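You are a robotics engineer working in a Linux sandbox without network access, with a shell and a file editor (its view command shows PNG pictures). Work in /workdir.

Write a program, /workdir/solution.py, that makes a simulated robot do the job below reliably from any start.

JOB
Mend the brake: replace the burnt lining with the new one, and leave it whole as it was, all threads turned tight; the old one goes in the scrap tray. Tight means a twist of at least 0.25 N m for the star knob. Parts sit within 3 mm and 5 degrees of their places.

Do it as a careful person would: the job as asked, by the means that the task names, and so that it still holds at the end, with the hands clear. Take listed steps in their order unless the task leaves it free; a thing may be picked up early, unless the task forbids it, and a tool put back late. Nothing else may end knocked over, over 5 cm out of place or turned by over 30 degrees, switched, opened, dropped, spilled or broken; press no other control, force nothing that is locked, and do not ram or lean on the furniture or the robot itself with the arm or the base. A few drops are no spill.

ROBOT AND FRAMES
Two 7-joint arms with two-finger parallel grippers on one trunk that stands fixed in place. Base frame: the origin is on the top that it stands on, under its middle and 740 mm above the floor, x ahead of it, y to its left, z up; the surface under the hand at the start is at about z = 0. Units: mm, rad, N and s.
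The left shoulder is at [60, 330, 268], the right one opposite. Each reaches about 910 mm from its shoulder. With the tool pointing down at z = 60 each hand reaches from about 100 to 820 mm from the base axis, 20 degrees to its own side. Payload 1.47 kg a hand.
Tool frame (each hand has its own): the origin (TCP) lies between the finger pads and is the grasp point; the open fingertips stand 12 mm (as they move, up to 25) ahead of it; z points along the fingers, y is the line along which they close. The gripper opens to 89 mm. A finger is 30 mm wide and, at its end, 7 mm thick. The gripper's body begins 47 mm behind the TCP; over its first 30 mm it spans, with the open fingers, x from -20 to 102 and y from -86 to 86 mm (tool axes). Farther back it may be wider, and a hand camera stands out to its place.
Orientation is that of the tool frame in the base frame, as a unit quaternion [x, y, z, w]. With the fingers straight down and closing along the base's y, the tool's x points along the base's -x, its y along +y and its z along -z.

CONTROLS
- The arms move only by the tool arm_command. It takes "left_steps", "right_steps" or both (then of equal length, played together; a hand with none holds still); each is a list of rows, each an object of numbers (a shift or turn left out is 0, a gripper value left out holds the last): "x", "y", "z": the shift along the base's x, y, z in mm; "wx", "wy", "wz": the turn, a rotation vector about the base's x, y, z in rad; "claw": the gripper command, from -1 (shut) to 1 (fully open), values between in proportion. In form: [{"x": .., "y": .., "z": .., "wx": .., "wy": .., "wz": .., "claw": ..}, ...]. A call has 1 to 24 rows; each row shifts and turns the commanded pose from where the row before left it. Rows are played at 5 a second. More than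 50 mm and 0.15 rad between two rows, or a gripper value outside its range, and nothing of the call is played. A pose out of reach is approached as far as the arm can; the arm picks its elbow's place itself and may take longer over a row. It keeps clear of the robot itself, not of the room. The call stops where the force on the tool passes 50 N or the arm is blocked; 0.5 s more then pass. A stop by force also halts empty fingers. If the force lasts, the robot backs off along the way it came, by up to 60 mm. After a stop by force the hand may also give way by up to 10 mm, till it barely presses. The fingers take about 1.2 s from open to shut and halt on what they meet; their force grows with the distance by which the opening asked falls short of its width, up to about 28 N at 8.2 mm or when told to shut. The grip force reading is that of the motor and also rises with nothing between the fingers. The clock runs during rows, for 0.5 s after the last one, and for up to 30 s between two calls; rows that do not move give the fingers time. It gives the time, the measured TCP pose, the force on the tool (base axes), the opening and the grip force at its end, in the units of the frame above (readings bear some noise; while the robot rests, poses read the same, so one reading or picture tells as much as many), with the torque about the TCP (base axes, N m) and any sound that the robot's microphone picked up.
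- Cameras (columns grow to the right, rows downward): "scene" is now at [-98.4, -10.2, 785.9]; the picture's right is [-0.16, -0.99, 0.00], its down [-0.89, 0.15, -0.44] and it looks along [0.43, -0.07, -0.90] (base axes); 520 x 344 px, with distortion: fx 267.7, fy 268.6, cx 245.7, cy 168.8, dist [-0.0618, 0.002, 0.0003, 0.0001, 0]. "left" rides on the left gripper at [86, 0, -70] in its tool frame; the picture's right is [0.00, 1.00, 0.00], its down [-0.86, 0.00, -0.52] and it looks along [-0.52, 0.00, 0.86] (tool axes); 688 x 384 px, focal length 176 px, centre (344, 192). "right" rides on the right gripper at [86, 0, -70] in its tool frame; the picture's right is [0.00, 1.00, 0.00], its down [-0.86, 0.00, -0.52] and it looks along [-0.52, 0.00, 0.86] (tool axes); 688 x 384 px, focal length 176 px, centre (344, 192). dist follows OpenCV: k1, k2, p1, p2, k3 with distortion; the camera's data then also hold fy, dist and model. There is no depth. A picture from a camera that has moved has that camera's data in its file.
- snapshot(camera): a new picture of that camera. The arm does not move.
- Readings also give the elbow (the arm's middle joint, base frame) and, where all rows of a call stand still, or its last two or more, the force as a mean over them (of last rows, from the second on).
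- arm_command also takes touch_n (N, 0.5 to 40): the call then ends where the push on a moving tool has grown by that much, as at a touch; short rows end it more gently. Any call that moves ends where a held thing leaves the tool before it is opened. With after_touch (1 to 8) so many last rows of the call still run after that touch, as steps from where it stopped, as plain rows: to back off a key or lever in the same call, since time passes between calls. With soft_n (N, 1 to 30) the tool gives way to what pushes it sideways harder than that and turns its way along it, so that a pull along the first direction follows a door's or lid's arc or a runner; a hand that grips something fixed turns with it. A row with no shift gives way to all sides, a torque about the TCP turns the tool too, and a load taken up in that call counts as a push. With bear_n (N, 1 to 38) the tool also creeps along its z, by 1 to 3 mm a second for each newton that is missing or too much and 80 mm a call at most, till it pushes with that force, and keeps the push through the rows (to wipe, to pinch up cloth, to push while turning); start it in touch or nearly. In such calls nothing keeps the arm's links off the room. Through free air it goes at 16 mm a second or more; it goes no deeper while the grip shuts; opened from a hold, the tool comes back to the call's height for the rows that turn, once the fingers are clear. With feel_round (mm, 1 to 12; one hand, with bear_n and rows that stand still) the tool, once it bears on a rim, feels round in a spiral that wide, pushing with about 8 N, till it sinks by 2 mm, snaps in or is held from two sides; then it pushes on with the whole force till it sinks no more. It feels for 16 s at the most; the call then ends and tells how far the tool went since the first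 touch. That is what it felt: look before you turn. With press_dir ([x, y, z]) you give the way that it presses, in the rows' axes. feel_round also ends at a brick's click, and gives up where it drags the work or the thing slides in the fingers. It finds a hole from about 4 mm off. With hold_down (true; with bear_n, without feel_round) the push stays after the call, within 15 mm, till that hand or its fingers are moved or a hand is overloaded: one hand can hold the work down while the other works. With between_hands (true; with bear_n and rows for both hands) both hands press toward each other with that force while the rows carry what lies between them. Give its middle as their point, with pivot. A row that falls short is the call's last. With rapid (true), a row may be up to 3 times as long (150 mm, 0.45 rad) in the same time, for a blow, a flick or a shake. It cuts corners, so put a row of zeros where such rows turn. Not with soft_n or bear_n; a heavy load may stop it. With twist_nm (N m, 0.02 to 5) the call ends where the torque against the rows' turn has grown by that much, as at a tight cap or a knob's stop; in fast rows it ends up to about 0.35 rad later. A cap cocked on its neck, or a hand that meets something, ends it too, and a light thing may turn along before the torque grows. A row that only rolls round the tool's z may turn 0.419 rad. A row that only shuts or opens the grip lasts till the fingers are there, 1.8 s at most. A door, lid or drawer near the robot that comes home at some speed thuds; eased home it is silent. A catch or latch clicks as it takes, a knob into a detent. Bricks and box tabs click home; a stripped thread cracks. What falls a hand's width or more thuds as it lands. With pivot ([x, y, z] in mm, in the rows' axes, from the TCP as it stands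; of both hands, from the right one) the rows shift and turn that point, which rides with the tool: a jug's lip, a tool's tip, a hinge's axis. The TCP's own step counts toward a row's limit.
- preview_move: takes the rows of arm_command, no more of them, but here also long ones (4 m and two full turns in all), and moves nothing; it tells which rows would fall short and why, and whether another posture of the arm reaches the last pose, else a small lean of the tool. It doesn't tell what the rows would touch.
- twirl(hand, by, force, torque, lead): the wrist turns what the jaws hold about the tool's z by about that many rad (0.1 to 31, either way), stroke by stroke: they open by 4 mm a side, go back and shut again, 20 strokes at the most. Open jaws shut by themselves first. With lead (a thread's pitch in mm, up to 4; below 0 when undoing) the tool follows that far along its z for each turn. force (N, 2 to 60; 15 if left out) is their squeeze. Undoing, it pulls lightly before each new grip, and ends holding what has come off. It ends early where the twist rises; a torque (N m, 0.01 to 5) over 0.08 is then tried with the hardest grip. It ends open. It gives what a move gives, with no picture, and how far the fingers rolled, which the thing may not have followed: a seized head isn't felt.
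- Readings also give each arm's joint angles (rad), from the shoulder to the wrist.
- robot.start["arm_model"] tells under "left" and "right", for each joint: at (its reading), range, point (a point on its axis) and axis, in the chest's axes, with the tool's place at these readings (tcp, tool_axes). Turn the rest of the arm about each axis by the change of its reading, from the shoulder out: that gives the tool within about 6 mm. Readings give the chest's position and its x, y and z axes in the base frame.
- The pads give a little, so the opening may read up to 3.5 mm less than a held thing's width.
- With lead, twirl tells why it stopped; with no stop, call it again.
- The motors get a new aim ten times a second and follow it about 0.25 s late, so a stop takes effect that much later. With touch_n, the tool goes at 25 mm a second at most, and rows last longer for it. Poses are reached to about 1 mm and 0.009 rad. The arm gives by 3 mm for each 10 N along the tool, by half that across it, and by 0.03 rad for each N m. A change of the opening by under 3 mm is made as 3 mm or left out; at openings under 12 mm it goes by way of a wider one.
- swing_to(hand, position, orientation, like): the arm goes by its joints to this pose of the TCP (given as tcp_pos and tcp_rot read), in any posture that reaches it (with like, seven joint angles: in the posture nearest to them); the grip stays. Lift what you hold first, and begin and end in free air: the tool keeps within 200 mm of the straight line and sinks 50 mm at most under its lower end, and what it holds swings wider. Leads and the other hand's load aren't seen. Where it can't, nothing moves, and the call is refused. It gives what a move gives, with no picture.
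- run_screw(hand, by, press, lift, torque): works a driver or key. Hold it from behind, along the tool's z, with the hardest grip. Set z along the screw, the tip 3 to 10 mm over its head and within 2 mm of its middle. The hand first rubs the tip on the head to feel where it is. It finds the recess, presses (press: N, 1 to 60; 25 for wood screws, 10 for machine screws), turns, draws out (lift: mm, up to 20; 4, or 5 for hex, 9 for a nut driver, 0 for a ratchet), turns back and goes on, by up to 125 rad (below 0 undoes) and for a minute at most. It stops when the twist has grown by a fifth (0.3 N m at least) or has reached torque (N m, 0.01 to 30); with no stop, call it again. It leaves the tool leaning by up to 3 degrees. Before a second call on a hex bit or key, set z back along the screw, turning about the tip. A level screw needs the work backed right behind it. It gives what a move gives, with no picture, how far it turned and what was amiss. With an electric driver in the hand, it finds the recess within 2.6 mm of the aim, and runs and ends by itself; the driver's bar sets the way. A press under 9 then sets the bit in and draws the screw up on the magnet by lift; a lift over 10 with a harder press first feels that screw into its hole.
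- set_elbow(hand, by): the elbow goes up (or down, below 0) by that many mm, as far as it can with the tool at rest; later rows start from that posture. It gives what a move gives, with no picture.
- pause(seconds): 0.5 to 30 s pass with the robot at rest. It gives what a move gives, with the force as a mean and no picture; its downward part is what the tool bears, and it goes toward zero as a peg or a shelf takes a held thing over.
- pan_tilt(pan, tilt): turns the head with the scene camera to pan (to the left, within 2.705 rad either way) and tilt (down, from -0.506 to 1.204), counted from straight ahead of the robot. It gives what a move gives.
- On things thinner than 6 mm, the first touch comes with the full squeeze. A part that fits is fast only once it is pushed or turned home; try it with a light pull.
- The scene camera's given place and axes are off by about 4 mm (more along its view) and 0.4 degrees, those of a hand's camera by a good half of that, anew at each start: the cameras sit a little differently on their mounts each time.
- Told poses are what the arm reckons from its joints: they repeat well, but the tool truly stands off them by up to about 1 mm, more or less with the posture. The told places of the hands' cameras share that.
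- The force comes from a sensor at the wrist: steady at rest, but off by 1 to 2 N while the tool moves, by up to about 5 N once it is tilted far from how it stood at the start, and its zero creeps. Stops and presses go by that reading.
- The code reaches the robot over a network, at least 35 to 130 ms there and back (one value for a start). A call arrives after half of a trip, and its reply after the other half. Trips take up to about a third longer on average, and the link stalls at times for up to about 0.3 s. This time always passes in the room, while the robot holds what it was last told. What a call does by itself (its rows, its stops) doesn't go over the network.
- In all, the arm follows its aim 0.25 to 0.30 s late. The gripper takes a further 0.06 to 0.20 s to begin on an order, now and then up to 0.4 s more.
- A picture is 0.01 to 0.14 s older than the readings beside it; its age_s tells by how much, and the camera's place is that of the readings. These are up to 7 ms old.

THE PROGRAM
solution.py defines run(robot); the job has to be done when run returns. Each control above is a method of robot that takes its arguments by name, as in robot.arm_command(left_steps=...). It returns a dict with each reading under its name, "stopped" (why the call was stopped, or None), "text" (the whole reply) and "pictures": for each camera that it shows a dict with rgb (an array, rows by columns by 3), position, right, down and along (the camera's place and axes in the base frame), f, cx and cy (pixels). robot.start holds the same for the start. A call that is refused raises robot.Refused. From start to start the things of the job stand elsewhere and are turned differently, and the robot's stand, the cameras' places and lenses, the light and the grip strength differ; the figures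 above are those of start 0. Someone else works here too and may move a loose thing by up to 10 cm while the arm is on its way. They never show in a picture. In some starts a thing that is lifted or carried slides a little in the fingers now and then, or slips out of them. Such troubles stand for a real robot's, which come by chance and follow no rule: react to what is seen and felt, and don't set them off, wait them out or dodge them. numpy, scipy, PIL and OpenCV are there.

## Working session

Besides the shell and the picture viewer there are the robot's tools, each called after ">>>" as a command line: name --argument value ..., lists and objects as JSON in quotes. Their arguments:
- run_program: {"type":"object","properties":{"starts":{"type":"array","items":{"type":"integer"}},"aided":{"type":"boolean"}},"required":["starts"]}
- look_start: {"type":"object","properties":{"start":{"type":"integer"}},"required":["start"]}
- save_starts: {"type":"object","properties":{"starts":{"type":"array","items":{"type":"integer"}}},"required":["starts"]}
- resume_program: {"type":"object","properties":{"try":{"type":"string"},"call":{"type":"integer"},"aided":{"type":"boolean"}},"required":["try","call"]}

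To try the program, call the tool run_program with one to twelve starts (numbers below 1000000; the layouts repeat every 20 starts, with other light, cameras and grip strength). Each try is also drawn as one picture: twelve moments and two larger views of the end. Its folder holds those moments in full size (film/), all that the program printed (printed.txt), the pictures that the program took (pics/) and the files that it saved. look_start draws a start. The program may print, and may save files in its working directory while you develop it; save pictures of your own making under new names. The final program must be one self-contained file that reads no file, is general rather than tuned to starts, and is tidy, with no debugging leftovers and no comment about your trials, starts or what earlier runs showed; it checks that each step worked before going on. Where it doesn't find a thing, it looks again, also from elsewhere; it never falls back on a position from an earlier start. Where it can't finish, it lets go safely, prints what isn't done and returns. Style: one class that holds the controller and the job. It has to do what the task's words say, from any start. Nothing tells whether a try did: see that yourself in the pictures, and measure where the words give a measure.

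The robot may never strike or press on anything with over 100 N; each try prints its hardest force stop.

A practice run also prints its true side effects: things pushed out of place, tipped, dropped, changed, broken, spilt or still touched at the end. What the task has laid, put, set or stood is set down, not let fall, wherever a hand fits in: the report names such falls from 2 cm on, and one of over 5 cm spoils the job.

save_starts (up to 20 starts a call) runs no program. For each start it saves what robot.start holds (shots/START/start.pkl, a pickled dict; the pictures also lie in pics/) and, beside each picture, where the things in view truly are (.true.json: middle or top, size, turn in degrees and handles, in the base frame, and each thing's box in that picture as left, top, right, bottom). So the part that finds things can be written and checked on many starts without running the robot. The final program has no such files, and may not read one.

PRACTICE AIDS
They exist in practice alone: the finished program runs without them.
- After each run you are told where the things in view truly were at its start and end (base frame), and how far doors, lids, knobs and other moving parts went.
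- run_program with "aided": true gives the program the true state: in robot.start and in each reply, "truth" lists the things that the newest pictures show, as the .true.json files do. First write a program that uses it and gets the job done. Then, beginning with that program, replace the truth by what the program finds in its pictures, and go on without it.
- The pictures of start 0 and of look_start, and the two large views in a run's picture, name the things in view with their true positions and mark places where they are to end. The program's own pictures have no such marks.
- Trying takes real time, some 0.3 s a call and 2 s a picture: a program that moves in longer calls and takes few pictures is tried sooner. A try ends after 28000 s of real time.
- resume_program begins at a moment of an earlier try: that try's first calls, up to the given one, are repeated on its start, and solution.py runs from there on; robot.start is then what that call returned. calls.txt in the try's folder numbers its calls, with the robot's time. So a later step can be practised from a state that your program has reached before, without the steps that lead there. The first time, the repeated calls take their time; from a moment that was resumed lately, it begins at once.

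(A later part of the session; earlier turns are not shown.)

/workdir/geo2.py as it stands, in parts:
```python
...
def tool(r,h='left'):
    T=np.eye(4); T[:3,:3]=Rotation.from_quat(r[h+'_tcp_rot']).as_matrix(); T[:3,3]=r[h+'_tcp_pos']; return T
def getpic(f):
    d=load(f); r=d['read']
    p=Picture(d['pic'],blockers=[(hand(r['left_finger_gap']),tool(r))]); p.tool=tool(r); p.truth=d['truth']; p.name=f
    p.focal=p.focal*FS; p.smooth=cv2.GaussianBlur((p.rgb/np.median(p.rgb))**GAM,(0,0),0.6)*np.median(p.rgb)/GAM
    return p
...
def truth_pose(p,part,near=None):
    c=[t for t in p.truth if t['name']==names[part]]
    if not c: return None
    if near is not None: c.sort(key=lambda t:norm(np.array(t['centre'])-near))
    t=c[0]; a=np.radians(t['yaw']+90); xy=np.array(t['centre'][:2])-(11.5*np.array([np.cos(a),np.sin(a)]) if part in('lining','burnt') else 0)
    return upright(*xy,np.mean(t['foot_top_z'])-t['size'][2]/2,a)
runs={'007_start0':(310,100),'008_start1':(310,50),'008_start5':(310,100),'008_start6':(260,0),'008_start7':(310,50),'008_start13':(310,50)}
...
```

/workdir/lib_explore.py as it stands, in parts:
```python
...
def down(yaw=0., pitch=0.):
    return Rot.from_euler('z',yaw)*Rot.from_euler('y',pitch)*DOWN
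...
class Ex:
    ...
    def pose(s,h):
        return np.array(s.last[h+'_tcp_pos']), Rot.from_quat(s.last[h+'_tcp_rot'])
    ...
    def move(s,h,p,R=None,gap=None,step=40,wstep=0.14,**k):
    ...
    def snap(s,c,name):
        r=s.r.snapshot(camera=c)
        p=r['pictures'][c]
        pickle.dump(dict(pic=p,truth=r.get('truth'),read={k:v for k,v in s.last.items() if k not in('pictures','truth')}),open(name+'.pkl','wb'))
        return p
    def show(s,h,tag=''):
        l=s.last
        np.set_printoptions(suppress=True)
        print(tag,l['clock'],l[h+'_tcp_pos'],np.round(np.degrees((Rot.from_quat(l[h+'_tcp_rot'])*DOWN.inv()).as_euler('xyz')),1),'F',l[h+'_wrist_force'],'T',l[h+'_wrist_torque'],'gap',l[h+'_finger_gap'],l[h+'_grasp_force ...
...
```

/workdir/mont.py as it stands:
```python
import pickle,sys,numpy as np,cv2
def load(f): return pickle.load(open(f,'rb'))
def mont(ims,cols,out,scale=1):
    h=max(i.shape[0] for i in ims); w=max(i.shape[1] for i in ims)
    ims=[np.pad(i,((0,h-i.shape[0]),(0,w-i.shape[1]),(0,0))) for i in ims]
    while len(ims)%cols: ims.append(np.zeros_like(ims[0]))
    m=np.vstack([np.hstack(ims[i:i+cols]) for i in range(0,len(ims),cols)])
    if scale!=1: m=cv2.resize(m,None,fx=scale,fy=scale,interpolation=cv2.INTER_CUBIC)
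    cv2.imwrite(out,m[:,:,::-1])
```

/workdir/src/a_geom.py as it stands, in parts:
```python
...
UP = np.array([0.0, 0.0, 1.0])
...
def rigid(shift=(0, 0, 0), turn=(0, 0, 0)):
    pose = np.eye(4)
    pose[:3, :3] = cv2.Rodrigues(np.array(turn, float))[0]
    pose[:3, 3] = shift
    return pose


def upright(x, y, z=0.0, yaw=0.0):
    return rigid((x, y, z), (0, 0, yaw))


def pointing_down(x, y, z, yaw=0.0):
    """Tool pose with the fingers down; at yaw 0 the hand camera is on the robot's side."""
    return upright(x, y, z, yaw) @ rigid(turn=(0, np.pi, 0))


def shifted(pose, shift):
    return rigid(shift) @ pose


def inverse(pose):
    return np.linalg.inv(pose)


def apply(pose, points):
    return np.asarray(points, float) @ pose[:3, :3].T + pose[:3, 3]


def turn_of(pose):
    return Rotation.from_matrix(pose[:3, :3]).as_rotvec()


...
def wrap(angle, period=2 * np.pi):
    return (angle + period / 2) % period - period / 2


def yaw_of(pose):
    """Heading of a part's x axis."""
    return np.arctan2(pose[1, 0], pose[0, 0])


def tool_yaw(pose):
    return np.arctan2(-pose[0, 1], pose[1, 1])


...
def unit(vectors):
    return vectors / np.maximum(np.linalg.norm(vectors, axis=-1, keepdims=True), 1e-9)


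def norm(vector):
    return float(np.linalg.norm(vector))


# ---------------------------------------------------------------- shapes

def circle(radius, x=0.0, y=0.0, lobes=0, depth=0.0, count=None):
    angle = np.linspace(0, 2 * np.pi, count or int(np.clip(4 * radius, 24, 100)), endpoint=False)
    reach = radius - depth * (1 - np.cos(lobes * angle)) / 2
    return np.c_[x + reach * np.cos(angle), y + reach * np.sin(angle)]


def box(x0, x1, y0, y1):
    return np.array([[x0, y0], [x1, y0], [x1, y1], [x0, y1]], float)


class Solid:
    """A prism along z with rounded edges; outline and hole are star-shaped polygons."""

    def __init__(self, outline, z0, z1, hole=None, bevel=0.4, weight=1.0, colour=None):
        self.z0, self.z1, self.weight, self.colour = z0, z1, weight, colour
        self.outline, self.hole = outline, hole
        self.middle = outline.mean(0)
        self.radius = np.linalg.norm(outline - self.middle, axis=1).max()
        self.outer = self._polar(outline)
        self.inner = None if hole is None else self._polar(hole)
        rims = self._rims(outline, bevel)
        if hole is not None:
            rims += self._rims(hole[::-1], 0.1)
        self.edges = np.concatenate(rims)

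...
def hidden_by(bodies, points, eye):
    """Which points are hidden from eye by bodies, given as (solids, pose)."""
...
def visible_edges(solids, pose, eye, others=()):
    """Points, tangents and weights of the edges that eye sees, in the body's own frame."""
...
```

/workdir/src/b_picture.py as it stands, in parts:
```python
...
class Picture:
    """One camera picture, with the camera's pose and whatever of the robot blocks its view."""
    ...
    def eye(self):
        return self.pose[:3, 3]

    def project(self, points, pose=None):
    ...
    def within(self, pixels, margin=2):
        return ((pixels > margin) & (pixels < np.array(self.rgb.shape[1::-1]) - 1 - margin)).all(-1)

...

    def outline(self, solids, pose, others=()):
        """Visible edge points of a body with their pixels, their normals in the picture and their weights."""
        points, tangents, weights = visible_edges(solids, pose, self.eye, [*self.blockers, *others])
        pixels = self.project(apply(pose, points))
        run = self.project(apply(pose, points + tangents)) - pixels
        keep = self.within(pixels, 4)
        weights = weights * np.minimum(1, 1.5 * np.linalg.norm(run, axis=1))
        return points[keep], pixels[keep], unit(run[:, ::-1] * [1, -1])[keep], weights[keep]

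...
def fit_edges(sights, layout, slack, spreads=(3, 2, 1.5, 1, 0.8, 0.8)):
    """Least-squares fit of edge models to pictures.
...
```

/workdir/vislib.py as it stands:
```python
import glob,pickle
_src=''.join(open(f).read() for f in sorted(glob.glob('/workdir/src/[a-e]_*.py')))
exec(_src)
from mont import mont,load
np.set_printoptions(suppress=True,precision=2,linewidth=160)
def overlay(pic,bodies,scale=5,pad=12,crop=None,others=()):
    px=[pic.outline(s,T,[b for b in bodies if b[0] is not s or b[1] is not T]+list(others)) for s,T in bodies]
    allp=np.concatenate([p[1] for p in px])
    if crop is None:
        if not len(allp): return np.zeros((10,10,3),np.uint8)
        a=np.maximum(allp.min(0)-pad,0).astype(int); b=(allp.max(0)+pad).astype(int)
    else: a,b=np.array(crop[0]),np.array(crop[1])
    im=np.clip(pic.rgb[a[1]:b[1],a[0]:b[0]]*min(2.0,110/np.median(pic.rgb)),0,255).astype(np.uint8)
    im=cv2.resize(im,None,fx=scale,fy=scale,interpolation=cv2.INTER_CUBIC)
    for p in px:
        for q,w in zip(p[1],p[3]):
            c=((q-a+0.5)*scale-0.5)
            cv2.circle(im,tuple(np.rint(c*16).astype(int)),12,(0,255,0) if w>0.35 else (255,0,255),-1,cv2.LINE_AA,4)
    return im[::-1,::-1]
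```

```bash
cd /workdir; cat > tmp/n.py <<'EOF'
import sys; sys.path.insert(0,'/workdir')
from geo2 import *
Ms=[]
for run in runs:
    for f in sorted(glob.glob(f'runs/{run}/*.pkl')):
        p=getpic(f); M=inverse(p.tool)@p.told; Ms.append(np.r_[M[:3,3],turn_of(M)])
Ms=np.array(Ms); print(Ms.mean(0),Ms.std(0)*[1,1,1,1000,1000,1000]); N=rigid([86,0,-70],Ms.mean(0)[3:]); np.set_printoptions(precision=4); print(N, np.arcsin(N[0,2])); np.set_printoptions(precision=2)
for run in ['008_start1','008_start5','008_start7']:
    for n in ['full_0','full_1','full_2','full_3','full_4','knob_grip','spring_grip','spring_held','lining_grip','lining_held','disc_grip','disc_held']:
        p=getpic(f'runs/{run}/{n}.pkl'); T=p.told@inverse(N)
        print(run,n,p.tool[:3,3]-[*runs[run],0],T[:3,3]-[*runs[run],0])
EOF
python3 tmp/n.py
```

```text
[ 85.62   0.29 -70.01  -0.43  -0.43   1.53] [0.48 0.56 0.23 1.34 1.2  1.35]
[[  0.0006  -0.8555  -0.5178  86.    ]
 [  1.       0.0005   0.0003   0.    ]
 [ -0.      -0.5178   0.8555 -70.    ]
 [  0.       0.       0.       1.    ]] -0.5442953597537593
008_start1 full_0 [ -0.4   0.4 164.4] [ -0.54   0.85 164.13]
008_start1 full_1 [ 59.9   0.3 165.1] [ 59.81   1.34 165.19]
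008_start1 full_2 [  0.1   0.5 149.7] [ -0.01   1.33 149.44]
008_start1 full_3 [ -7.7  17.9 160.1] [ -8.23  19.13 160.08]
008_start1 full_4 [  0.    0.4 159.8] [ -0.74   1.24 159.55]
008_start1 knob_grip [  0.4  -0.5 139.4] [  0.52   0.12 139.22]
008_start1 spring_grip [  0.2   0.5 100.1] [-0.09  1.25 99.79]
008_start1 spring_held [ -0.1   0.8 164.5] [ -0.38   1.47 164.3 ]
008_start1 lining_grip [ 0.   0.6 88. ] [-0.18  1.21 87.73]
008_start1 lining_held [  0.2  -0.7 164.6] [  0.02   0.1  164.73]
008_start1 disc_grip [-0.2 -0.1 76.2] [-0.33  0.74 76.37]
008_start1 disc_held [ -0.3   1.1 165.7] [ -0.08   1.71 165.58]
008_start5 full_0 [  0.    0.7 165. ] [  0.44   1.29 165.16]
008_start5 full_1 [ 59.5   1.1 164.8] [ 59.83   1.57 165.11]
008_start5 full_2 [ -0.4   0.1 151. ] [ -0.01   1.2  150.71]
008_start5 full_3 [ -7.7  18.2 160.4] [ -8.02  19.38 160.29]
008_start5 full_4 [  0.3   0.2 160.6] [ -0.03   0.9  160.01]
008_start5 knob_grip [  0.   -0.4 139.7] [  0.04   0.49 140.07]
008_start5 spring_grip [ 0.2  0.1 99.8] [ 0.64  0.66 99.61]
008_start5 spring_held [ -0.5  -0.2 164.2] [ -0.06   0.77 164.1 ]
008_start5 lining_grip [ 0.3  0.1 87.3] [ 0.63  0.76 87.44]
008_start5 lining_held [  1.1  -0.9 164.4] [  1.35  -0.29 164.47]
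008_start5 disc_grip [ 0.7  0.3 75.8] [ 1.15  0.97 75.72]
008_start5 disc_held [  0.7  -0.2 165.7] [  1.13   0.33 165.69]
008_start7 full_0 [ -0.2  -0.3 165.1] [  0.74   0.37 164.68]
008_start7 full_1 [ 59.8   0.  165.7] [ 60.84   0.88 165.46]
008_start7 full_2 [  0.    0.1 149.7] [  0.68   0.91 149.9 ]
008_start7 full_3 [ -8.   18.4 160. ] [ -7.65  18.99 159.94]
008_start7 full_4 [  0.2  -0.3 159.6] [  0.71  -0.09 159.59]
008_start7 knob_grip [  0.5  -0.2 139.1] [  1.44   0.47 139.12]
008_start7 spring_grip [-0.1  0.7 99.7] [ 0.79  1.42 99.81]
008_start7 spring_held [ -0.2   0.2 164.6] [  0.81   1.15 164.43]
008_start7 lining_grip [ 0.2 -0.5 87.5] [ 1.12  0.39 87.5 ]
008_start7 lining_held [  0.3  -0.3 164.2] [  1.12   0.41 164.01]
008_start7 disc_grip [ 0.1  0.4 75.8] [ 0.9   1.13 75.59]
008_start7 disc_held [  0.2   0.4 165.8] [  0.82   1.04 165.62]
```

```bash
cd /workdir; python3 - <<'EOF'
import re
s=open('src/a_geom.py').read()
s=s.replace('''def pointing_down(x, y, z, yaw=0.0):
    """Tool pose with the fingers down; at yaw 0 the hand camera is on the robot's side."""
    return upright(x, y, z, yaw) @ rigid(turn=(0, np.pi, 0))
''','''def pointing_down(x, y, z, yaw=0.0, pitch=0.0):
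    """Tool pose with the fingers down. At yaw 0 the hand camera is on the robot's side; pitch raises it."""
    return upright(x, y, z, yaw) @ rigid(turn=(0, np.pi + pitch, 0))
''')
s=s.replace('''def shifted(pose, shift):
    return rigid(shift) @ pose
''','''def moved(pose, shift=(0, 0, 0), turn=(0, 0, 0)):
    """The pose shifted, and turned about its own origin, in base axes."""
    result = rigid(turn=turn) @ pose
    result[:3, 3] = pose[:3, 3] + shift
    return result


def raised(pose, by):
    return moved(pose, by * UP)
''')
s=s.replace('''def tool_yaw(pose):
    return np.arctan2(-pose[0, 1], pose[1, 1])
''','''def yaw_and_lean(tool):
    """A tool's orientation as a yaw from pointing down, followed by a lean about a level axis."""
    lean = unit(np.cross(-UP, tool[:3, 2])) * np.arccos(np.clip(-tool[2, 2], -1, 1))
    level = rigid(turn=-lean) @ tool
    return np.arctan2(-level[0, 1], level[1, 1]), lean
''')
s=s.replace('''def norm(vector):
    return float(np.linalg.norm(vector))
''','''def norm(vector):
    return float(np.linalg.norm(vector))


def grid(*axes):
    """All combinations of the values given for each coordinate, one to a row."""
    return np.stack(np.meshgrid(*axes, indexing="ij"), -1).reshape(-1, len(axes)).astype(float)


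def span(reach, step):
    count = int(round(reach / step))
    return step * np.arange(-count, count + 1)
''')
s=s.replace("bevel=0.4, weight=1.0, colour=None):","bevel=0.4, weight=1.0):").replace("self.z0, self.z1, self.weight, self.colour = z0, z1, weight, colour","self.z0, self.z1, self.weight = z0, z1, weight")
open('src/a_geom.py','w').write(s)
EOF
cat > src/c_things.py <<'EOF'


# ---------------------------------------------------------------- the things of the job

STUD_TOP = 117.0
POST_TOP = 76.0
PITCH = 1.5

# Colours as lower and upper bounds of Picture.tints.
ORANGE = (0.03, -1.6, -1.3), (0.7, 0.1, 0.7)
YELLOW = (-0.3, -4.0, -1.2), (0.2, -0.1, 0.9)
STEEL = (-0.5, 0.08, -0.6), (0.08, 0.8, 1.2)
BLACK = (-0.5, 0.02, -3.5), (0.2, 0.8, -0.35)
BLUE = (-1.5, 0.3, -1.5), (-0.15, 2.0, 0.8)
RED = (0.35, -2.0, -1.5), (3.0, 0.6, 0.7)
WOOD = (-0.13, -0.4, -1.0), (0.2, 0.22, 0.7)


class Thing:
    """A thing's shape and colour, and its pose once it has been seen.

    face: points on its top that show its colour. period: the turn about z after which it looks
    the same. band: the heights between which the fingers take it. seat: its height on the brake.
    """

    def __init__(self, name, solids, face, colour, period, band=None, seat=None):
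        self.name, self.solids, self.face, self.colour = name, solids, face, colour
        self.period, self.band, self.seat = period, band, seat
        self.width = 2 * max(solid.radius for solid in solids)
        self.height = max(solid.z1 for solid in solids)
        self.forked = period > np.pi
        self.pose = None


def ring(radius, z):
    return np.c_[circle(radius, count=20), np.full(20, z)]


def brake_base():
    bolts = [Solid(circle(5.55, x, y, count=6), 12.7, 15.3, bevel=0.3) for x in (-33, 48.4) for y in (-48.35, 48.35)]
    solids = [Solid(box(-42.3, 58.5, -58.55, 58.55), 0, 12.7, bevel=1.5), *bolts,
              Solid(circle(28), 12.7, 36, weight=0), Solid(circle(24.9), 36, 40, bevel=0.8),
              Solid(box(-7.67, 7.67, -7.67, 7.67), 40, 70.8), Solid(circle(4.8), 70.8, STUD_TOP - 0.7, bevel=1.2),
              Solid(circle(4.2, 41.6), 12.7, POST_TOP - 1, bevel=1.2)]
    face = grid((-25, -5, 15, 35), (-52, -40, 40, 52), [12.7])
    return Thing("brake", solids, face, BLUE, 2 * np.pi)


def lining(name, colour, seat):
    fork = [box(24, 36.95, -10, 10), box(36.95, 49.2, 4.67, 10), box(36.95, 49.2, -10, -4.67)]
    solids = [Solid(circle(26), 0, 11, circle(12.5), 1.35), *(Solid(piece, 4.1, 6.9, bevel=0.3) for piece in fork)]
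    return Thing(name, solids, ring(19, 11), colour, 2 * np.pi, (0, 11), seat)


def brake_disc():
    solids = [Solid(circle(25), 0, 13, box(-8.2, 8.2, -8.2, 8.2), 0.95)]
    return Thing("brake disc", solids, ring(18, 13), STEEL, np.pi / 2, (0, 13), 51)


def spring_plate():
    solids = [Solid(circle(24), 0, 8, circle(6.35), 0.55), Solid(circle(13), 8, 28.6, circle(6.35), weight=0),
              Solid(circle(15.3), 28.6, 32, circle(6.35))]
    return Thing("spring plate", solids, ring(20, 8), YELLOW, 0, (0, 8), 75)


def star_knob():
    solids = [Solid(circle(23, lobes=7, depth=1.87, count=84), 9, 24, circle(5.6), 1.45),
              Solid(circle(12), 0, 9, circle(5.6))]
    return Thing("star knob", solids, ring(14, 24), BLACK, 2 * np.pi / 7, (9, 24), 107)


def scrap_tray():
    solids = [Solid(box(-65, 65, -65, 65), 0, 25, box(-62, 62, -62, 62), 0.5),
              Solid(box(-62, 62, -62, 62), 0, 4, weight=0)]
    return Thing("scrap tray", solids, grid(span(52, 26), span(52, 26), [12]), RED, np.pi / 2)


# ---------------------------------------------------------------- the hand

FULL_GAP = 89.0


def fingertip(gap):
    """How far the fingertips stand ahead of the TCP."""
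    return np.interp(gap, [0, 16, 28, 38, 46, 52, 56, 64, 75, 89], [24.4, 25.5, 25.3, 24.6, 23.8, 22.7, 22, 20.3, 17.5, 12.4])


def hand_in_view(gap):
    """What of the hand may block its own camera's view."""
    solids = [Solid(box(-20, 35, -50, 50), -110, -46)]
    for side in (-1, 1):
        solids += [Solid(box(-17, 17, *sorted([side * (gap / 2 - 1.5), side * (gap / 2 + 15)])), -47, fingertip(gap) + 2),
                   Solid(box(-19, 19, *sorted([side * (gap / 2 + 10), side * 90])), -60, fingertip(gap) - 30)]
    return solids


def hand_points(width, gap):
    """Points on the hand as it shuts from gap on a thing of that width."""
    def block(xs, ys, zs):
        return grid(*(np.linspace(low, high, 2 + int((high - low) / 9)) for low, high in (xs, ys, zs)))

    tip = fingertip(width)
    half = np.concatenate([block((-15, 15), (width / 2 + 4, gap / 2 + 8), (tip - 8, tip)),
                           block((-15, 15), (gap / 2, gap / 2 + 15), (-47, tip - 12)),
                           block((-19, 19), (gap / 2 + 15, gap / 2 + 42), (-47, tip - 32)),
                           block((-20, 102), (0, 45), (-44, -44)), block((102, 102), (0, 45), (-95, -44)),
                           block((-45, -45), (0, 45), (-250, -80)), block((-45, 45), (45, 45), (-250, -44))])
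    return np.concatenate([half, half * [1, -1, 1]])
EOF
cat > tmp/m3.py <<'EOF'
import sys; sys.path.insert(0,'/workdir')
from vislib import *
ims=[]
for s in (2,9,3):
    d=load(f'shots/{s}/start.pkl')['pictures']['scene']['rgb']
    ims.append(d[:120,0:360])
mont(ims,1,'tmp/m1.png',3.5)
EOF
python3 tmp/m3.py
```

```text
(no output)
```

```bash
cd /workdir; cat lib_explore.py > solution.py; cat >> solution.py <<'EOF'

def run(robot):
    e=Ex(robot)
    e.move('right',[250,-330,250],down(0.6)*Rot.from_euler('y',-0.6))
    e.move('left',[400,-230,180],down(0.6),gap=64)
    e.snap('right','front')
    e.move('left',[400,-230,180],down(0.6+1.57),gap=64)
    e.snap('right','side')
    e.move('left',[400,-230,180],down(0.6+3.0),gap=64)
    e.snap('right','back')
    e.show('left'); e.show('right')
EOF
```

```text
(no output)
```

>>> run_program --starts '[0]' --aided true

```text
start 0: the program ran to its end; ended at 13 s after 7 calls; force stops 0; side effects: none; picture: runs/013_start0/film.png
truly, at the start (base frame, mm): lining middle [195.0, 112.0, 6.0], turned 125.0 degrees; brake disc middle [310.0, 100.0, 58.0], turned -90.0 degrees; lining middle [322.0, 100.0, 69.0], turned -90.0 degrees; spring plate middle [310.0, 100.0, 91.0], turned -90.0 degrees; star knob middle [310.0, 100.0, 119.0], turned -90.0 degrees; burnt lining middle [322.0, 100.0, 46.0], turned -90.0 degrees; scrap top [358.0, -197.0, 4.0], turned -107.0 degrees; scrap tray middle [358.0, -197.0, 13.0], turned -107.0 degrees; brake leaflet middle [572.0, 149.0, 133.0], turned -103.0 degrees
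truly, at the end (base frame, mm): lining middle [195.0, 112.0, 6.0], turned 125.0 degrees; brake disc middle [310.0, 100.0, 58.0], turned -90.0 degrees; lining middle [322.0, 100.0, 69.0], turned -90.0 degrees; spring plate middle [310.0, 100.0, 91.0], turned -90.0 degrees; star knob middle [310.0, 100.0, 119.0], turned -90.0 degrees; burnt lining middle [322.0, 100.0, 46.0], turned -90.0 degrees; scrap top [358.0, -197.0, 4.0], turned -107.0 degrees; scrap tray middle [358.0, -197.0, 13.0], turned -107.0 degrees; brake leaflet middle [572.0, 149.0, 133.0], turned -103.0 degrees; four pack middle [705.0, -520.0, 51.0], turned -93.0 degrees
 13.2 [399.6, -230.2, 180.6] [  -0.1   -0.2 -153.5] F [-0.1, -0.2, 0.1] T [0.01, 0.01, 0.0] gap 64.0 0.0
 13.2 [254.0, -312.5, 257.8] [  0.8 -32.2  31.9] F [0.2, 0.2, 0.5] T [-0.05, 0.06, -0.01] gap 88.8 0.0
```

```bash
cd /workdir; cat > tmp/m3.py <<'EOF'
import sys; sys.path.insert(0,'/workdir')
from geo2 import *
ims=[]
for n in ('front','side','back'):
    d=load(f'runs/013_start0/{n}.pkl'); p=Picture(d['pic']); T=tool(d['read'])
    px=p.project(apply(T,hand_points(52,64)))
    c=p.project(apply(T,[0,0,-50])).astype(int); a=np.maximum(c-[100,120],0)
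    im=cv2.resize(np.clip(p.rgb[a[1]:a[1]+240,a[0]:a[0]+200]*1.3,0,255).astype(np.uint8),None,fx=2.6,fy=2.6,interpolation=cv2.INTER_CUBIC)
    im2=im.copy()
    for q in px: cv2.circle(im2,tuple(((q-a+.5)*2.6).astype(int)),1,(0,255,0),-1)
    ims.append(np.vstack([im[::-1,::-1],im2[::-1,::-1]]))
mont(ims,3,'tmp/m1.png')
EOF
python3 tmp/m3.py
```

```text
(no output)
```

View /workdir/tmp/m1.png

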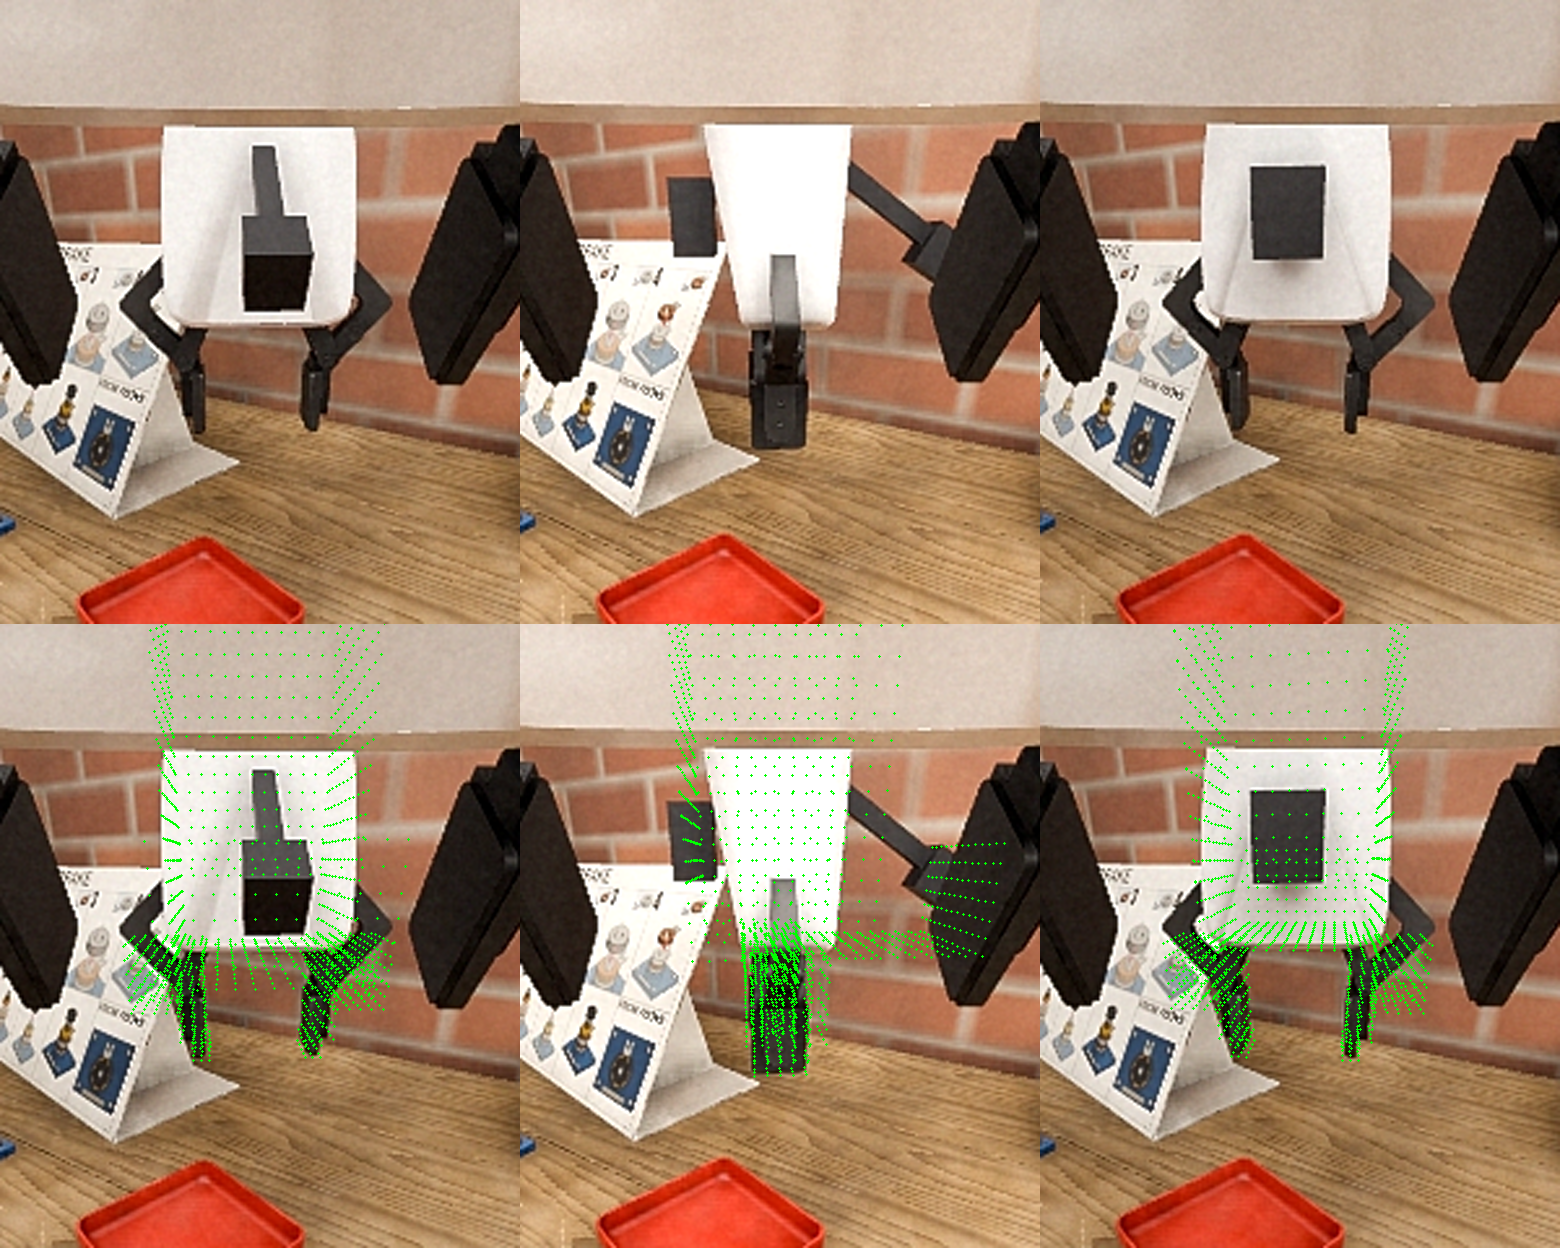

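```bash
cd /workdir; python3 - <<'EOF'
s=open('src/c_things.py').read()
a=s.index('def hand_points')
s=s[:a]+'''def hand_points(width, gap):
    """Points on the hand as it shuts from gap on a thing of that width."""
    def block(*ranges):
        return grid(*(np.linspace(low, high, 1 + int(np.ceil((high - low) / 10))) for low, high in ranges))

    tip, side = fingertip(width), gap / 2
    half = np.concatenate([block((-15, 15), (width / 2 + 1, side + 8), (tip, tip)),
                           block((-15, 15), (side, side + 13), (-20, tip - 10)),
                           *(block((-9, 9), (side + 15 + out, side + 15 + out), (-14 - 1.2 * out, -14 - 1.2 * out))
                             for out in range(0, 33, 8)),
                           block((-21, 21), (0, 54), (-44, -44)), block((68, 103), (0, 16), (-50, -50)),
                           block((105, 105), (0, 16), (-100, -60)), block((-60, -60), (0, 22), (-130, -75)),
                           block((-50, -50), (0, 40), (-260, -140)), block((50, 50), (0, 40), (-260, -140))])
    return np.concatenate([half, half * [1, -1, 1]])
'''
s=s.replace('''    solids = [Solid(box(-65, 65, -65, 65), 0, 25, box(-62, 62, -62, 62), 0.5),
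              Solid(box(-62, 62, -62, 62), 0, 4, weight=0)]
''','''    def rounded(radius):
        corners = circle(radius, count=24)
        return corners + 54 * np.sign(corners + 1e-6 * corners[:, ::-1] * [-1, 1])

    solids = [Solid(rounded(11), 0, 25, rounded(8), 1.0), Solid(rounded(8), 0, 4, weight=0)]
''')
open('src/c_things.py','w').write(s)

s=open('src/b_picture.py').read()
s=s.replace('''    def outline(self, solids, pose, others=()):''','''    def sees(self, points, others=()):
        ahead = (points - self.eye) @ self.pose[:3, 2] > 10
        return ahead & self.within(self.project(points)) & ~hidden_by([*self.blockers, *others], points, self.eye)

    @cached_property
    def tints(self):
        """Each pixel's red, blue (both against green) and brightness, as logarithms against the table's."""
        table = grid(np.arange(140, 460, 12), np.arange(-300, 330, 12), [0])
        logs = np.log(self.smooth + 4)
        logs = logs - np.median(self.sample(logs, self.project(table[self.sees(table)])), axis=0)
        return np.dstack([logs[..., 0] - logs[..., 1], logs[..., 2] - logs[..., 1], logs.mean(2)])

    @staticmethod
    def sample(image, pixels):
        place = np.rint(np.clip(pixels, 0, np.array(image.shape[1::-1]) - 1)).astype(int)
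        return image[place[..., 1], place[..., 0]]

    def coloured(self, colour, points):
        pixels = self.project(points)
        tints = self.sample(self.tints, pixels)
        return ((tints > colour[0]) & (tints < colour[1])).all(-1) & self.within(pixels)

    @cached_property
    def edge_maps(self):
        """How clearly (0 to 1) an edge passes near each pixel, for eight directions of its normal."""
        across, down = (cv2.Sobel(self.smooth, cv2.CV_32F, *order) / (8 * self.contrast) for order in ((1, 0), (0, 1)))
        slopes = [np.linalg.norm(across * np.cos(angle) + down * np.sin(angle), axis=2)
                  for angle in np.arange(8, dtype=np.float32) * np.float32(np.pi / 8)]
        clear = [np.maximum(slopes[i] - 1.3 * slopes[(i + 4) % 8], 0) for i in range(8)]
        return np.dstack([cv2.GaussianBlur(each / (each + 1.0), (0, 0), 0.7) for each in clear])

    def edge_scores(self, points, tangents, shifts):
        """How clearly each edge point shows, with all of them moved by each of the shifts."""
        places = points + shifts[:, None]
        pixels = self.project(places)
        run = self.project(places + tangents) - pixels
        direction = np.rint(np.arctan2(run[..., 0], -run[..., 1]) * 8 / np.pi).astype(int) % 8
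        place = np.rint(np.clip(pixels, 0, np.array(self.rgb.shape[1::-1]) - 1)).astype(int)
        return self.edge_maps[place[..., 1], place[..., 0], direction]

    def outline(self, solids, pose, others=()):''')
open('src/b_picture.py','w').write(s)
s=open('src/a_geom.py').read()
s='from functools import cached_property\n\n'+s
open('src/a_geom.py','w').write(s)
EOF
cat > src/d_find.py <<'EOF'


# ---------------------------------------------------------------- finding things

def thinned(arrays, count):
    pick = np.linspace(0, len(arrays[0]) - 1, min(count, len(arrays[0]))).astype(int)
    return [array[pick] for array in arrays]


def likely_places(thing, picture, count=4):
    """Where on the table the picture may show the thing standing upright, the likeliest first."""
    xs, ys = np.arange(20, 640, 3.0), np.arange(-480, 600, 3.0)
    places = grid(xs, ys, [0])
    coloured = np.mean([picture.coloured(thing.colour, places + point) for point in thing.face], axis=0)
    merit = np.where(coloured > 0.4, coloured, 0)
    tried = np.argsort(-merit)[:min(4000, np.count_nonzero(merit))]
    points, tangents = thinned(visible_edges(thing.solids, np.eye(4), 1e5 * UP)[:2], 60)
    turns = [upright(0, 0, 0, yaw) for yaw in np.linspace(0, thing.period, 8, endpoint=False)]
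    scores = np.zeros(len(places))
    scores[tried] = merit[tried] * np.max([picture.edge_scores(apply(turn, points), apply(turn, tangents), places[tried])
                                           .mean(1) for turn in turns], axis=0)
    found = []
    while len(found) < count and scores.max() > 0.08:
        found.append(places[scores.argmax()])
        scores[np.linalg.norm(places - found[-1], axis=1) < 0.7 * thing.width] = 0
    return found


def best_match(thing, pictures, guesses, shifts, others):
    """Of the guessed poses, each moved by each of the shifts, the one whose edges show best."""
    scores = np.zeros((len(guesses), len(shifts)))
    for row, guess in zip(scores, guesses):
        total = 1.0
        for picture in pictures:
            points, tangents, weights = thinned(visible_edges(thing.solids, guess, picture.eye,
                                                              [*picture.blockers, *others]), 150)
            row += picture.edge_scores(apply(guess, points), tangents @ guess[:3, :3].T, shifts) @ weights
            total += weights.sum()
        row /= total
    guess, shift = np.unravel_index(scores.argmax(), scores.shape)
    return moved(guesses[guess], shifts[shift])


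def fitted(thing, pictures, guess, slack, others, axes=np.eye(3)):
    """The pose near guess that fits the pictures, and how well (0 to 1) edges and colour agree with it.

    slack: how far it is expected to lie from guess, along and about the given axes.
    """
    def pose_at(values):
        return moved(guess, axes @ values[:3], axes @ values[3:])

    values, share = fit_edges([(picture, thing.solids, others) for picture in pictures],
                              lambda values: [(picture.pose, pose_at(values)) for picture in pictures],
                              slack, (2, 1.5, 1, 0.8, 0.8))
    pose = pose_at(values)
    face = apply(pose, thing.face)
    coloured = np.concatenate([picture.coloured(thing.colour, face[picture.sees(face, [(thing.solids, pose), *others])])
                               for picture in pictures])
    return pose, share * min(1.0, (coloured.sum() + 1) / (0.5 * len(coloured) + 1))


def headings(thing, pose, reach=np.pi):
    """The pose turned about its own z, by up to reach either way, in steps fine enough for a fit."""
    turns = span(min(reach, thing.period / 2), 0.12 if thing.width < 100 else 0.06)
    return [pose @ upright(0, 0, 0, turn) for turn in turns]


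class Relief:
    """A map of how high things stand over the table."""

    CELL, CORNER, SHAPE = 2.0, np.array([-100.0, -600.0]), (450, 650)
    MARGINS = 2, 4, 6, 10, 14, 20

    def __init__(self, clutter, bodies):
        heights = clutter.copy()
        for solids, pose in bodies:
            for solid in solids:
                rims = [apply(pose, np.c_[np.tile(rim, (2, 1)), np.repeat([solid.z0, solid.z1], len(rim))])
                        for rim in (solid.outline, solid.hole) if rim is not None]
                hulls = [cv2.convexHull(self.cells(rim)[:, ::-1].astype(np.int32)) for rim in rims]
                layer = cv2.fillPoly(np.zeros_like(heights), hulls, float(rims[0][:, 2].max()))
                heights = np.maximum(heights, layer)
        self.widened = [cv2.dilate(heights, cv2.getStructuringElement(cv2.MORPH_ELLIPSE, (margin + 1, margin + 1)))
                        for margin in self.MARGINS]

    @classmethod
    def cells(cls, points):
        return np.clip(np.rint((points[..., :2] - cls.CORNER) / cls.CELL), 0, np.array(cls.SHAPE) - 1).astype(int)

    @classmethod
    def places(cls):
        return grid(*(low + cls.CELL * np.arange(count) for low, count in zip(cls.CORNER, cls.SHAPE)), [0])

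    def room(self, points):
        """By how many mm points that come down from above pass all things; 0 where they meet one."""
        cells = tuple(self.cells(points).T)
        clear = [margin for margin, heights in zip(self.MARGINS, self.widened) if (points[:, 2] > heights[cells] + 1).all()]
        return max(clear, default=0)
EOF
cat > tmp/t1.py <<'EOF'
import sys; sys.path.insert(0,'/workdir')
from geo2 import *
import time
things=dict(knob=star_knob(),spring=spring_plate(),lining=lining('l',ORANGE,64),disc=brake_disc())
for run in list(runs)[1:]:
    for part,th in things.items():
        for f in sorted(glob.glob(f'runs/{run}/{part}_table[12].pkl')):
            p=getpic(f); T=truth_pose(p,part,p.tool[:3,3]); t0=time.time()
            L=likely_places(th,p); t1=time.time()
            out=[]
            for q in L[:3]:
                g=best_match(th,[p],headings(th,upright(*q)),grid(span(6,1.5),span(6,1.5),[0]),[])
                P,sh=fitted(th,[p],g,[3,3,1,.005,.005,.1],[])
                out.append(f'{np.round(P[:3,3]-T[:3,3],1)} {np.degrees(wrap(yaw_of(P)-yaw_of(T),th.period or 1e-9)):.1f} sh {sh:.2f}')
            print(run[4:],os.path.basename(f)[:-4],f'{t1-t0:.1f} {time.time()-t1:.1f}',' | '.join(out))
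EOF
python3 tmp/t1.py
```

```text
start1 knob_table1 0.4 0.1 [0.2 1.1 1.3] 0.7 sh 0.80 | [290.  100.5   0. ] -11.8 sh 0.00 | [ 290. -168.    0.] -11.8 sh 0.00
start1 knob_table2 0.4 0.1 [-1.1  1.2  0.6] 2.1 sh 0.88 | [272.   3.   0.] -11.8 sh 0.00 | [305.   3.   0.] -11.8 sh 0.00
start1 spring_table1 0.4 0.0 [-0.5  1.9  1. ] -0.0 sh 0.69 | [159.5 179.    0. ] 0.0 sh 0.00 | [128.  141.8   0. ] -0.0 sh 0.20
start1 spring_table2 0.4 0.0 [-1.5  2.1  0.5] 0.0 sh 0.77 | [152. 287.   0.] -0.0 sh 0.20 | [164. 335.   0.] 0.0 sh 0.00
start1 lining_table1 0.4 0.4 [252.3  91.7   0.1] -129.4 sh 0.39 | [-0.1  2.2  1.2] 1.1 sh 0.82 | [208.4  78.1  -0. ] -46.9 sh 0.27
start1 lining_table2 0.4 0.3 [-0.6  2.6 -0. ] 1.5 sh 0.85 | [-72.7 -77.    0.8] 151.7 sh 0.87 | [271.5 242.8   0. ] -177.8 sh 0.00
start1 disc_table1 0.4 0.1 [0.2 2.1 0.8] 2.5 sh 0.70 | [351. 171.   0.] 41.9 sh 0.00 | [351. 123.   0.] 41.9 sh 0.00
start1 disc_table2 0.4 0.1 [273. 237.   0.] 41.9 sh 0.00 | [105. 471.   0.] 41.9 sh 0.00 | [ 81. 501.   0.] 41.9 sh 0.00
start5 knob_table1 0.4 0.1 [1.1 1.  0.5] 0.3 sh 0.74 | [ 197. -167.    0.] 10.9 sh 0.00 | [ 278. -167.    0.] 10.9 sh 0.00
start5 knob_table2 0.4 0.1 [0.1 1.3 0.3] 0.1 sh 0.90 | [266.  -2.   0.] 10.9 sh 0.00 | [305.   7.   0.] 10.9 sh 0.00
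start5 spring_table1 0.4 0.1 [127.9 238.6   0.1] 0.0 sh 0.32 | [187.2 -63.8  -0.2] 0.0 sh 0.34 | [151.9  61.2  -0.1] -0.0 sh 0.21
start5 spring_table2 0.4 0.0 [122. 376.   0.] 0.0 sh 0.00 | [138.2 187.7   0.1] 0.0 sh 0.34 | [163.8  56.5  -0.2] -0.0 sh 0.33
start5 lining_table1 0.4 0.5 [1.6 1.2 0.4] 0.2 sh 0.84 | [220.2  83.3   0.1] 89.4 sh 0.31 | [185.5  69.7  -0. ] -42.6 sh 0.34
start5 lining_table2 0.4 0.3 [ 0.8  1.3 -0.2] -0.1 sh 0.78 | [206.5 283.    0. ] -178.8 sh 0.00 | [227.7 218.4   0. ] -95.9 sh 0.33
start5 disc_table1 0.4 0.1 [ 0.9  1.2 -0.2] 0.4 sh 0.75 | [ 326.3 -491.3    0.1] 27.5 sh 0.39 | [ 295. -128.    0.] 41.9 sh 0.00
start5 disc_table2 0.4 0.1 [-0.   1.2 -0.3] 0.1 sh 0.83 | [316. 235.   0.] 41.9 sh 0.00 | [ 216.  -106.7    0. ] -34.3 sh 0.44
start6 knob_table1 0.4 0.1 [-1.6  0.3 -0.4] 0.2 sh 0.71 | [ 339. -351.    0.] 10.9 sh 0.00 | [234. 150.   0.] 10.9 sh 0.00
start6 knob_table2 0.4 0.1 [-1.  -1.2 -0.2] 0.4 sh 0.90 | [261.  -3.   0.] 10.9 sh 0.00 | [ 54. 336.   0.] 10.9 sh 0.00
start6 spring_table1 0.4 0.0 [-0.7  0.7 -0.1] -0.0 sh 0.76 | [ 81.4 277.1   0.2] 0.0 sh 0.31 | [198.3 446.1   0.1] -0.0 sh 0.24
start6 spring_table2 0.4 0.1 [-0.3 -0.9  0.1] 0.0 sh 0.86 | [101.9 300.3  -0.1] 0.0 sh 0.31 | [172.6  73.5  -0.3] -0.0 sh 0.25
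start6 lining_table1 0.4 0.4 [-1.3  1.1 -0.7] 0.2 sh 0.83 | [229.    5.9   0.2] 137.8 sh 0.40 | [225.5  59.9  -0.2] -102.2 sh 0.41
start6 lining_table2 0.4 0.4 [-0.8 -0.2 -0.3] 0.3 sh 0.76 | [ 66.9 -78.5   0. ] 49.3 sh 0.79 | [197.  226.5   0.1] -88.6 sh 0.25
start7 knob_table1 0.4 0.1 [ 0.7 -1.3  1.3] 0.0 sh 0.75 | [ 206.3 -340.8   -0. ] -5.8 sh 0.31 | [ 287. -176.    0.] 11.9 sh 0.00
start7 knob_table2 0.4 0.1 [ 2.3 -0.7  0.6] 1.4 sh 0.87 | [317.  -2.   0.] 11.9 sh 0.00 | [ 92. 391.   0.] 11.9 sh 0.00
start7 spring_table1 0.4 0.0 [227. 230.   0.] 0.0 sh 0.00 | [156.5 209.    0. ] 0.0 sh 0.00 | [158.3 269.3   0.1] 0.0 sh 0.27
start7 spring_table2 0.4 0.1 [ 1.7 -0.5  0.6] 0.0 sh 0.74 | [-119.6   60.1    0. ] 0.0 sh 0.27 | [166.7  78.3  -0.1] 0.0 sh 0.22
start7 lining_table1 0.4 0.5 [ 0.2 -1.6  1. ] 0.7 sh 0.82 | [245.9   6.2  -0.1] -90.8 sh 0.24 | [261.6  58.7   0. ] -129.7 sh 0.34
start7 lining_table2 0.4 0.4 [ 2.1 -0.4  0. ] -0.2 sh 0.78 | [-96.6 -39.9   0.9] -33.0 sh 0.85 | [185.8 -42.3  -0.1] 89.5 sh 0.23
start7 disc_table1 0.4 0.1 [-0.4 -1.3  0.6] -1.1 sh 0.80 | [ 68.5 235.5   0.2] -23.7 sh 0.17 | [130.9 154.6  -0.1] -30.5 sh 0.08
start7 disc_table2 0.4 0.1 [ 97. 515.   0.] 38.9 sh 0.00 | [235. 359.   0.] 38.9 sh 0.00 | [196. 413.   0.] 38.9 sh 0.00
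start13 knob_table1 0.4 0.1 [-0.4 -0.4 -0.3] -0.6 sh 0.51 | [248.5 399.2  -0.1] 14.3 sh 0.55 | [ 381. -366.    0.] 10.9 sh 0.00
start13 knob_table2 0.4 0.1 [-0.4 -1.  -0.4] 2.5 sh 0.83 | [ -6. 681.   0.] 10.9 sh 0.00 | [312.  63.   0.] 10.9 sh 0.00
start13 spring_table1 0.4 0.1 [230.2  82.5  -0.1] -0.0 sh 0.12 | [218.   55.6   0.2] 0.0 sh 0.29 | [215.2   8.1  -0.1] 0.0 sh 0.25
start13 spring_table2 0.4 0.0 [ 0.2  0.5 -0.6] -0.0 sh 0.90 | [232.3 177.2   0.1] 0.0 sh 0.25 | [109.2 247.5   0. ] 0.0 sh 0.14
start13 lining_table1 0.2 0.3 [-0.6 -0.5 -1. ] 0.1 sh 0.64 | [214.7  61.8  -0.2] 117.4 sh 0.10
start13 lining_table2 0.2 0.3 [-1.  -1.1 -0.4] 0.7 sh 0.67 | [ 372.3 -238.6   -0.1] -123.8 sh 0.25
start13 disc_table1 0.4 0.1 [ 1.1  0.9 -0.7] 0.0 sh 0.45 | [175.9 -59.7  -0.2] 13.4 sh 0.32 | [241.1 -52.3  -0. ] -13.9 sh 0.27
start13 disc_table2 0.3 0.1 [-0.  -0.2 -0.4] 0.4 sh 0.73 | [182.7 -28.8  -0.2] -0.1 sh 0.37 | [ 209.6 -180.8    0.1] 41.9 sh 0.31
```

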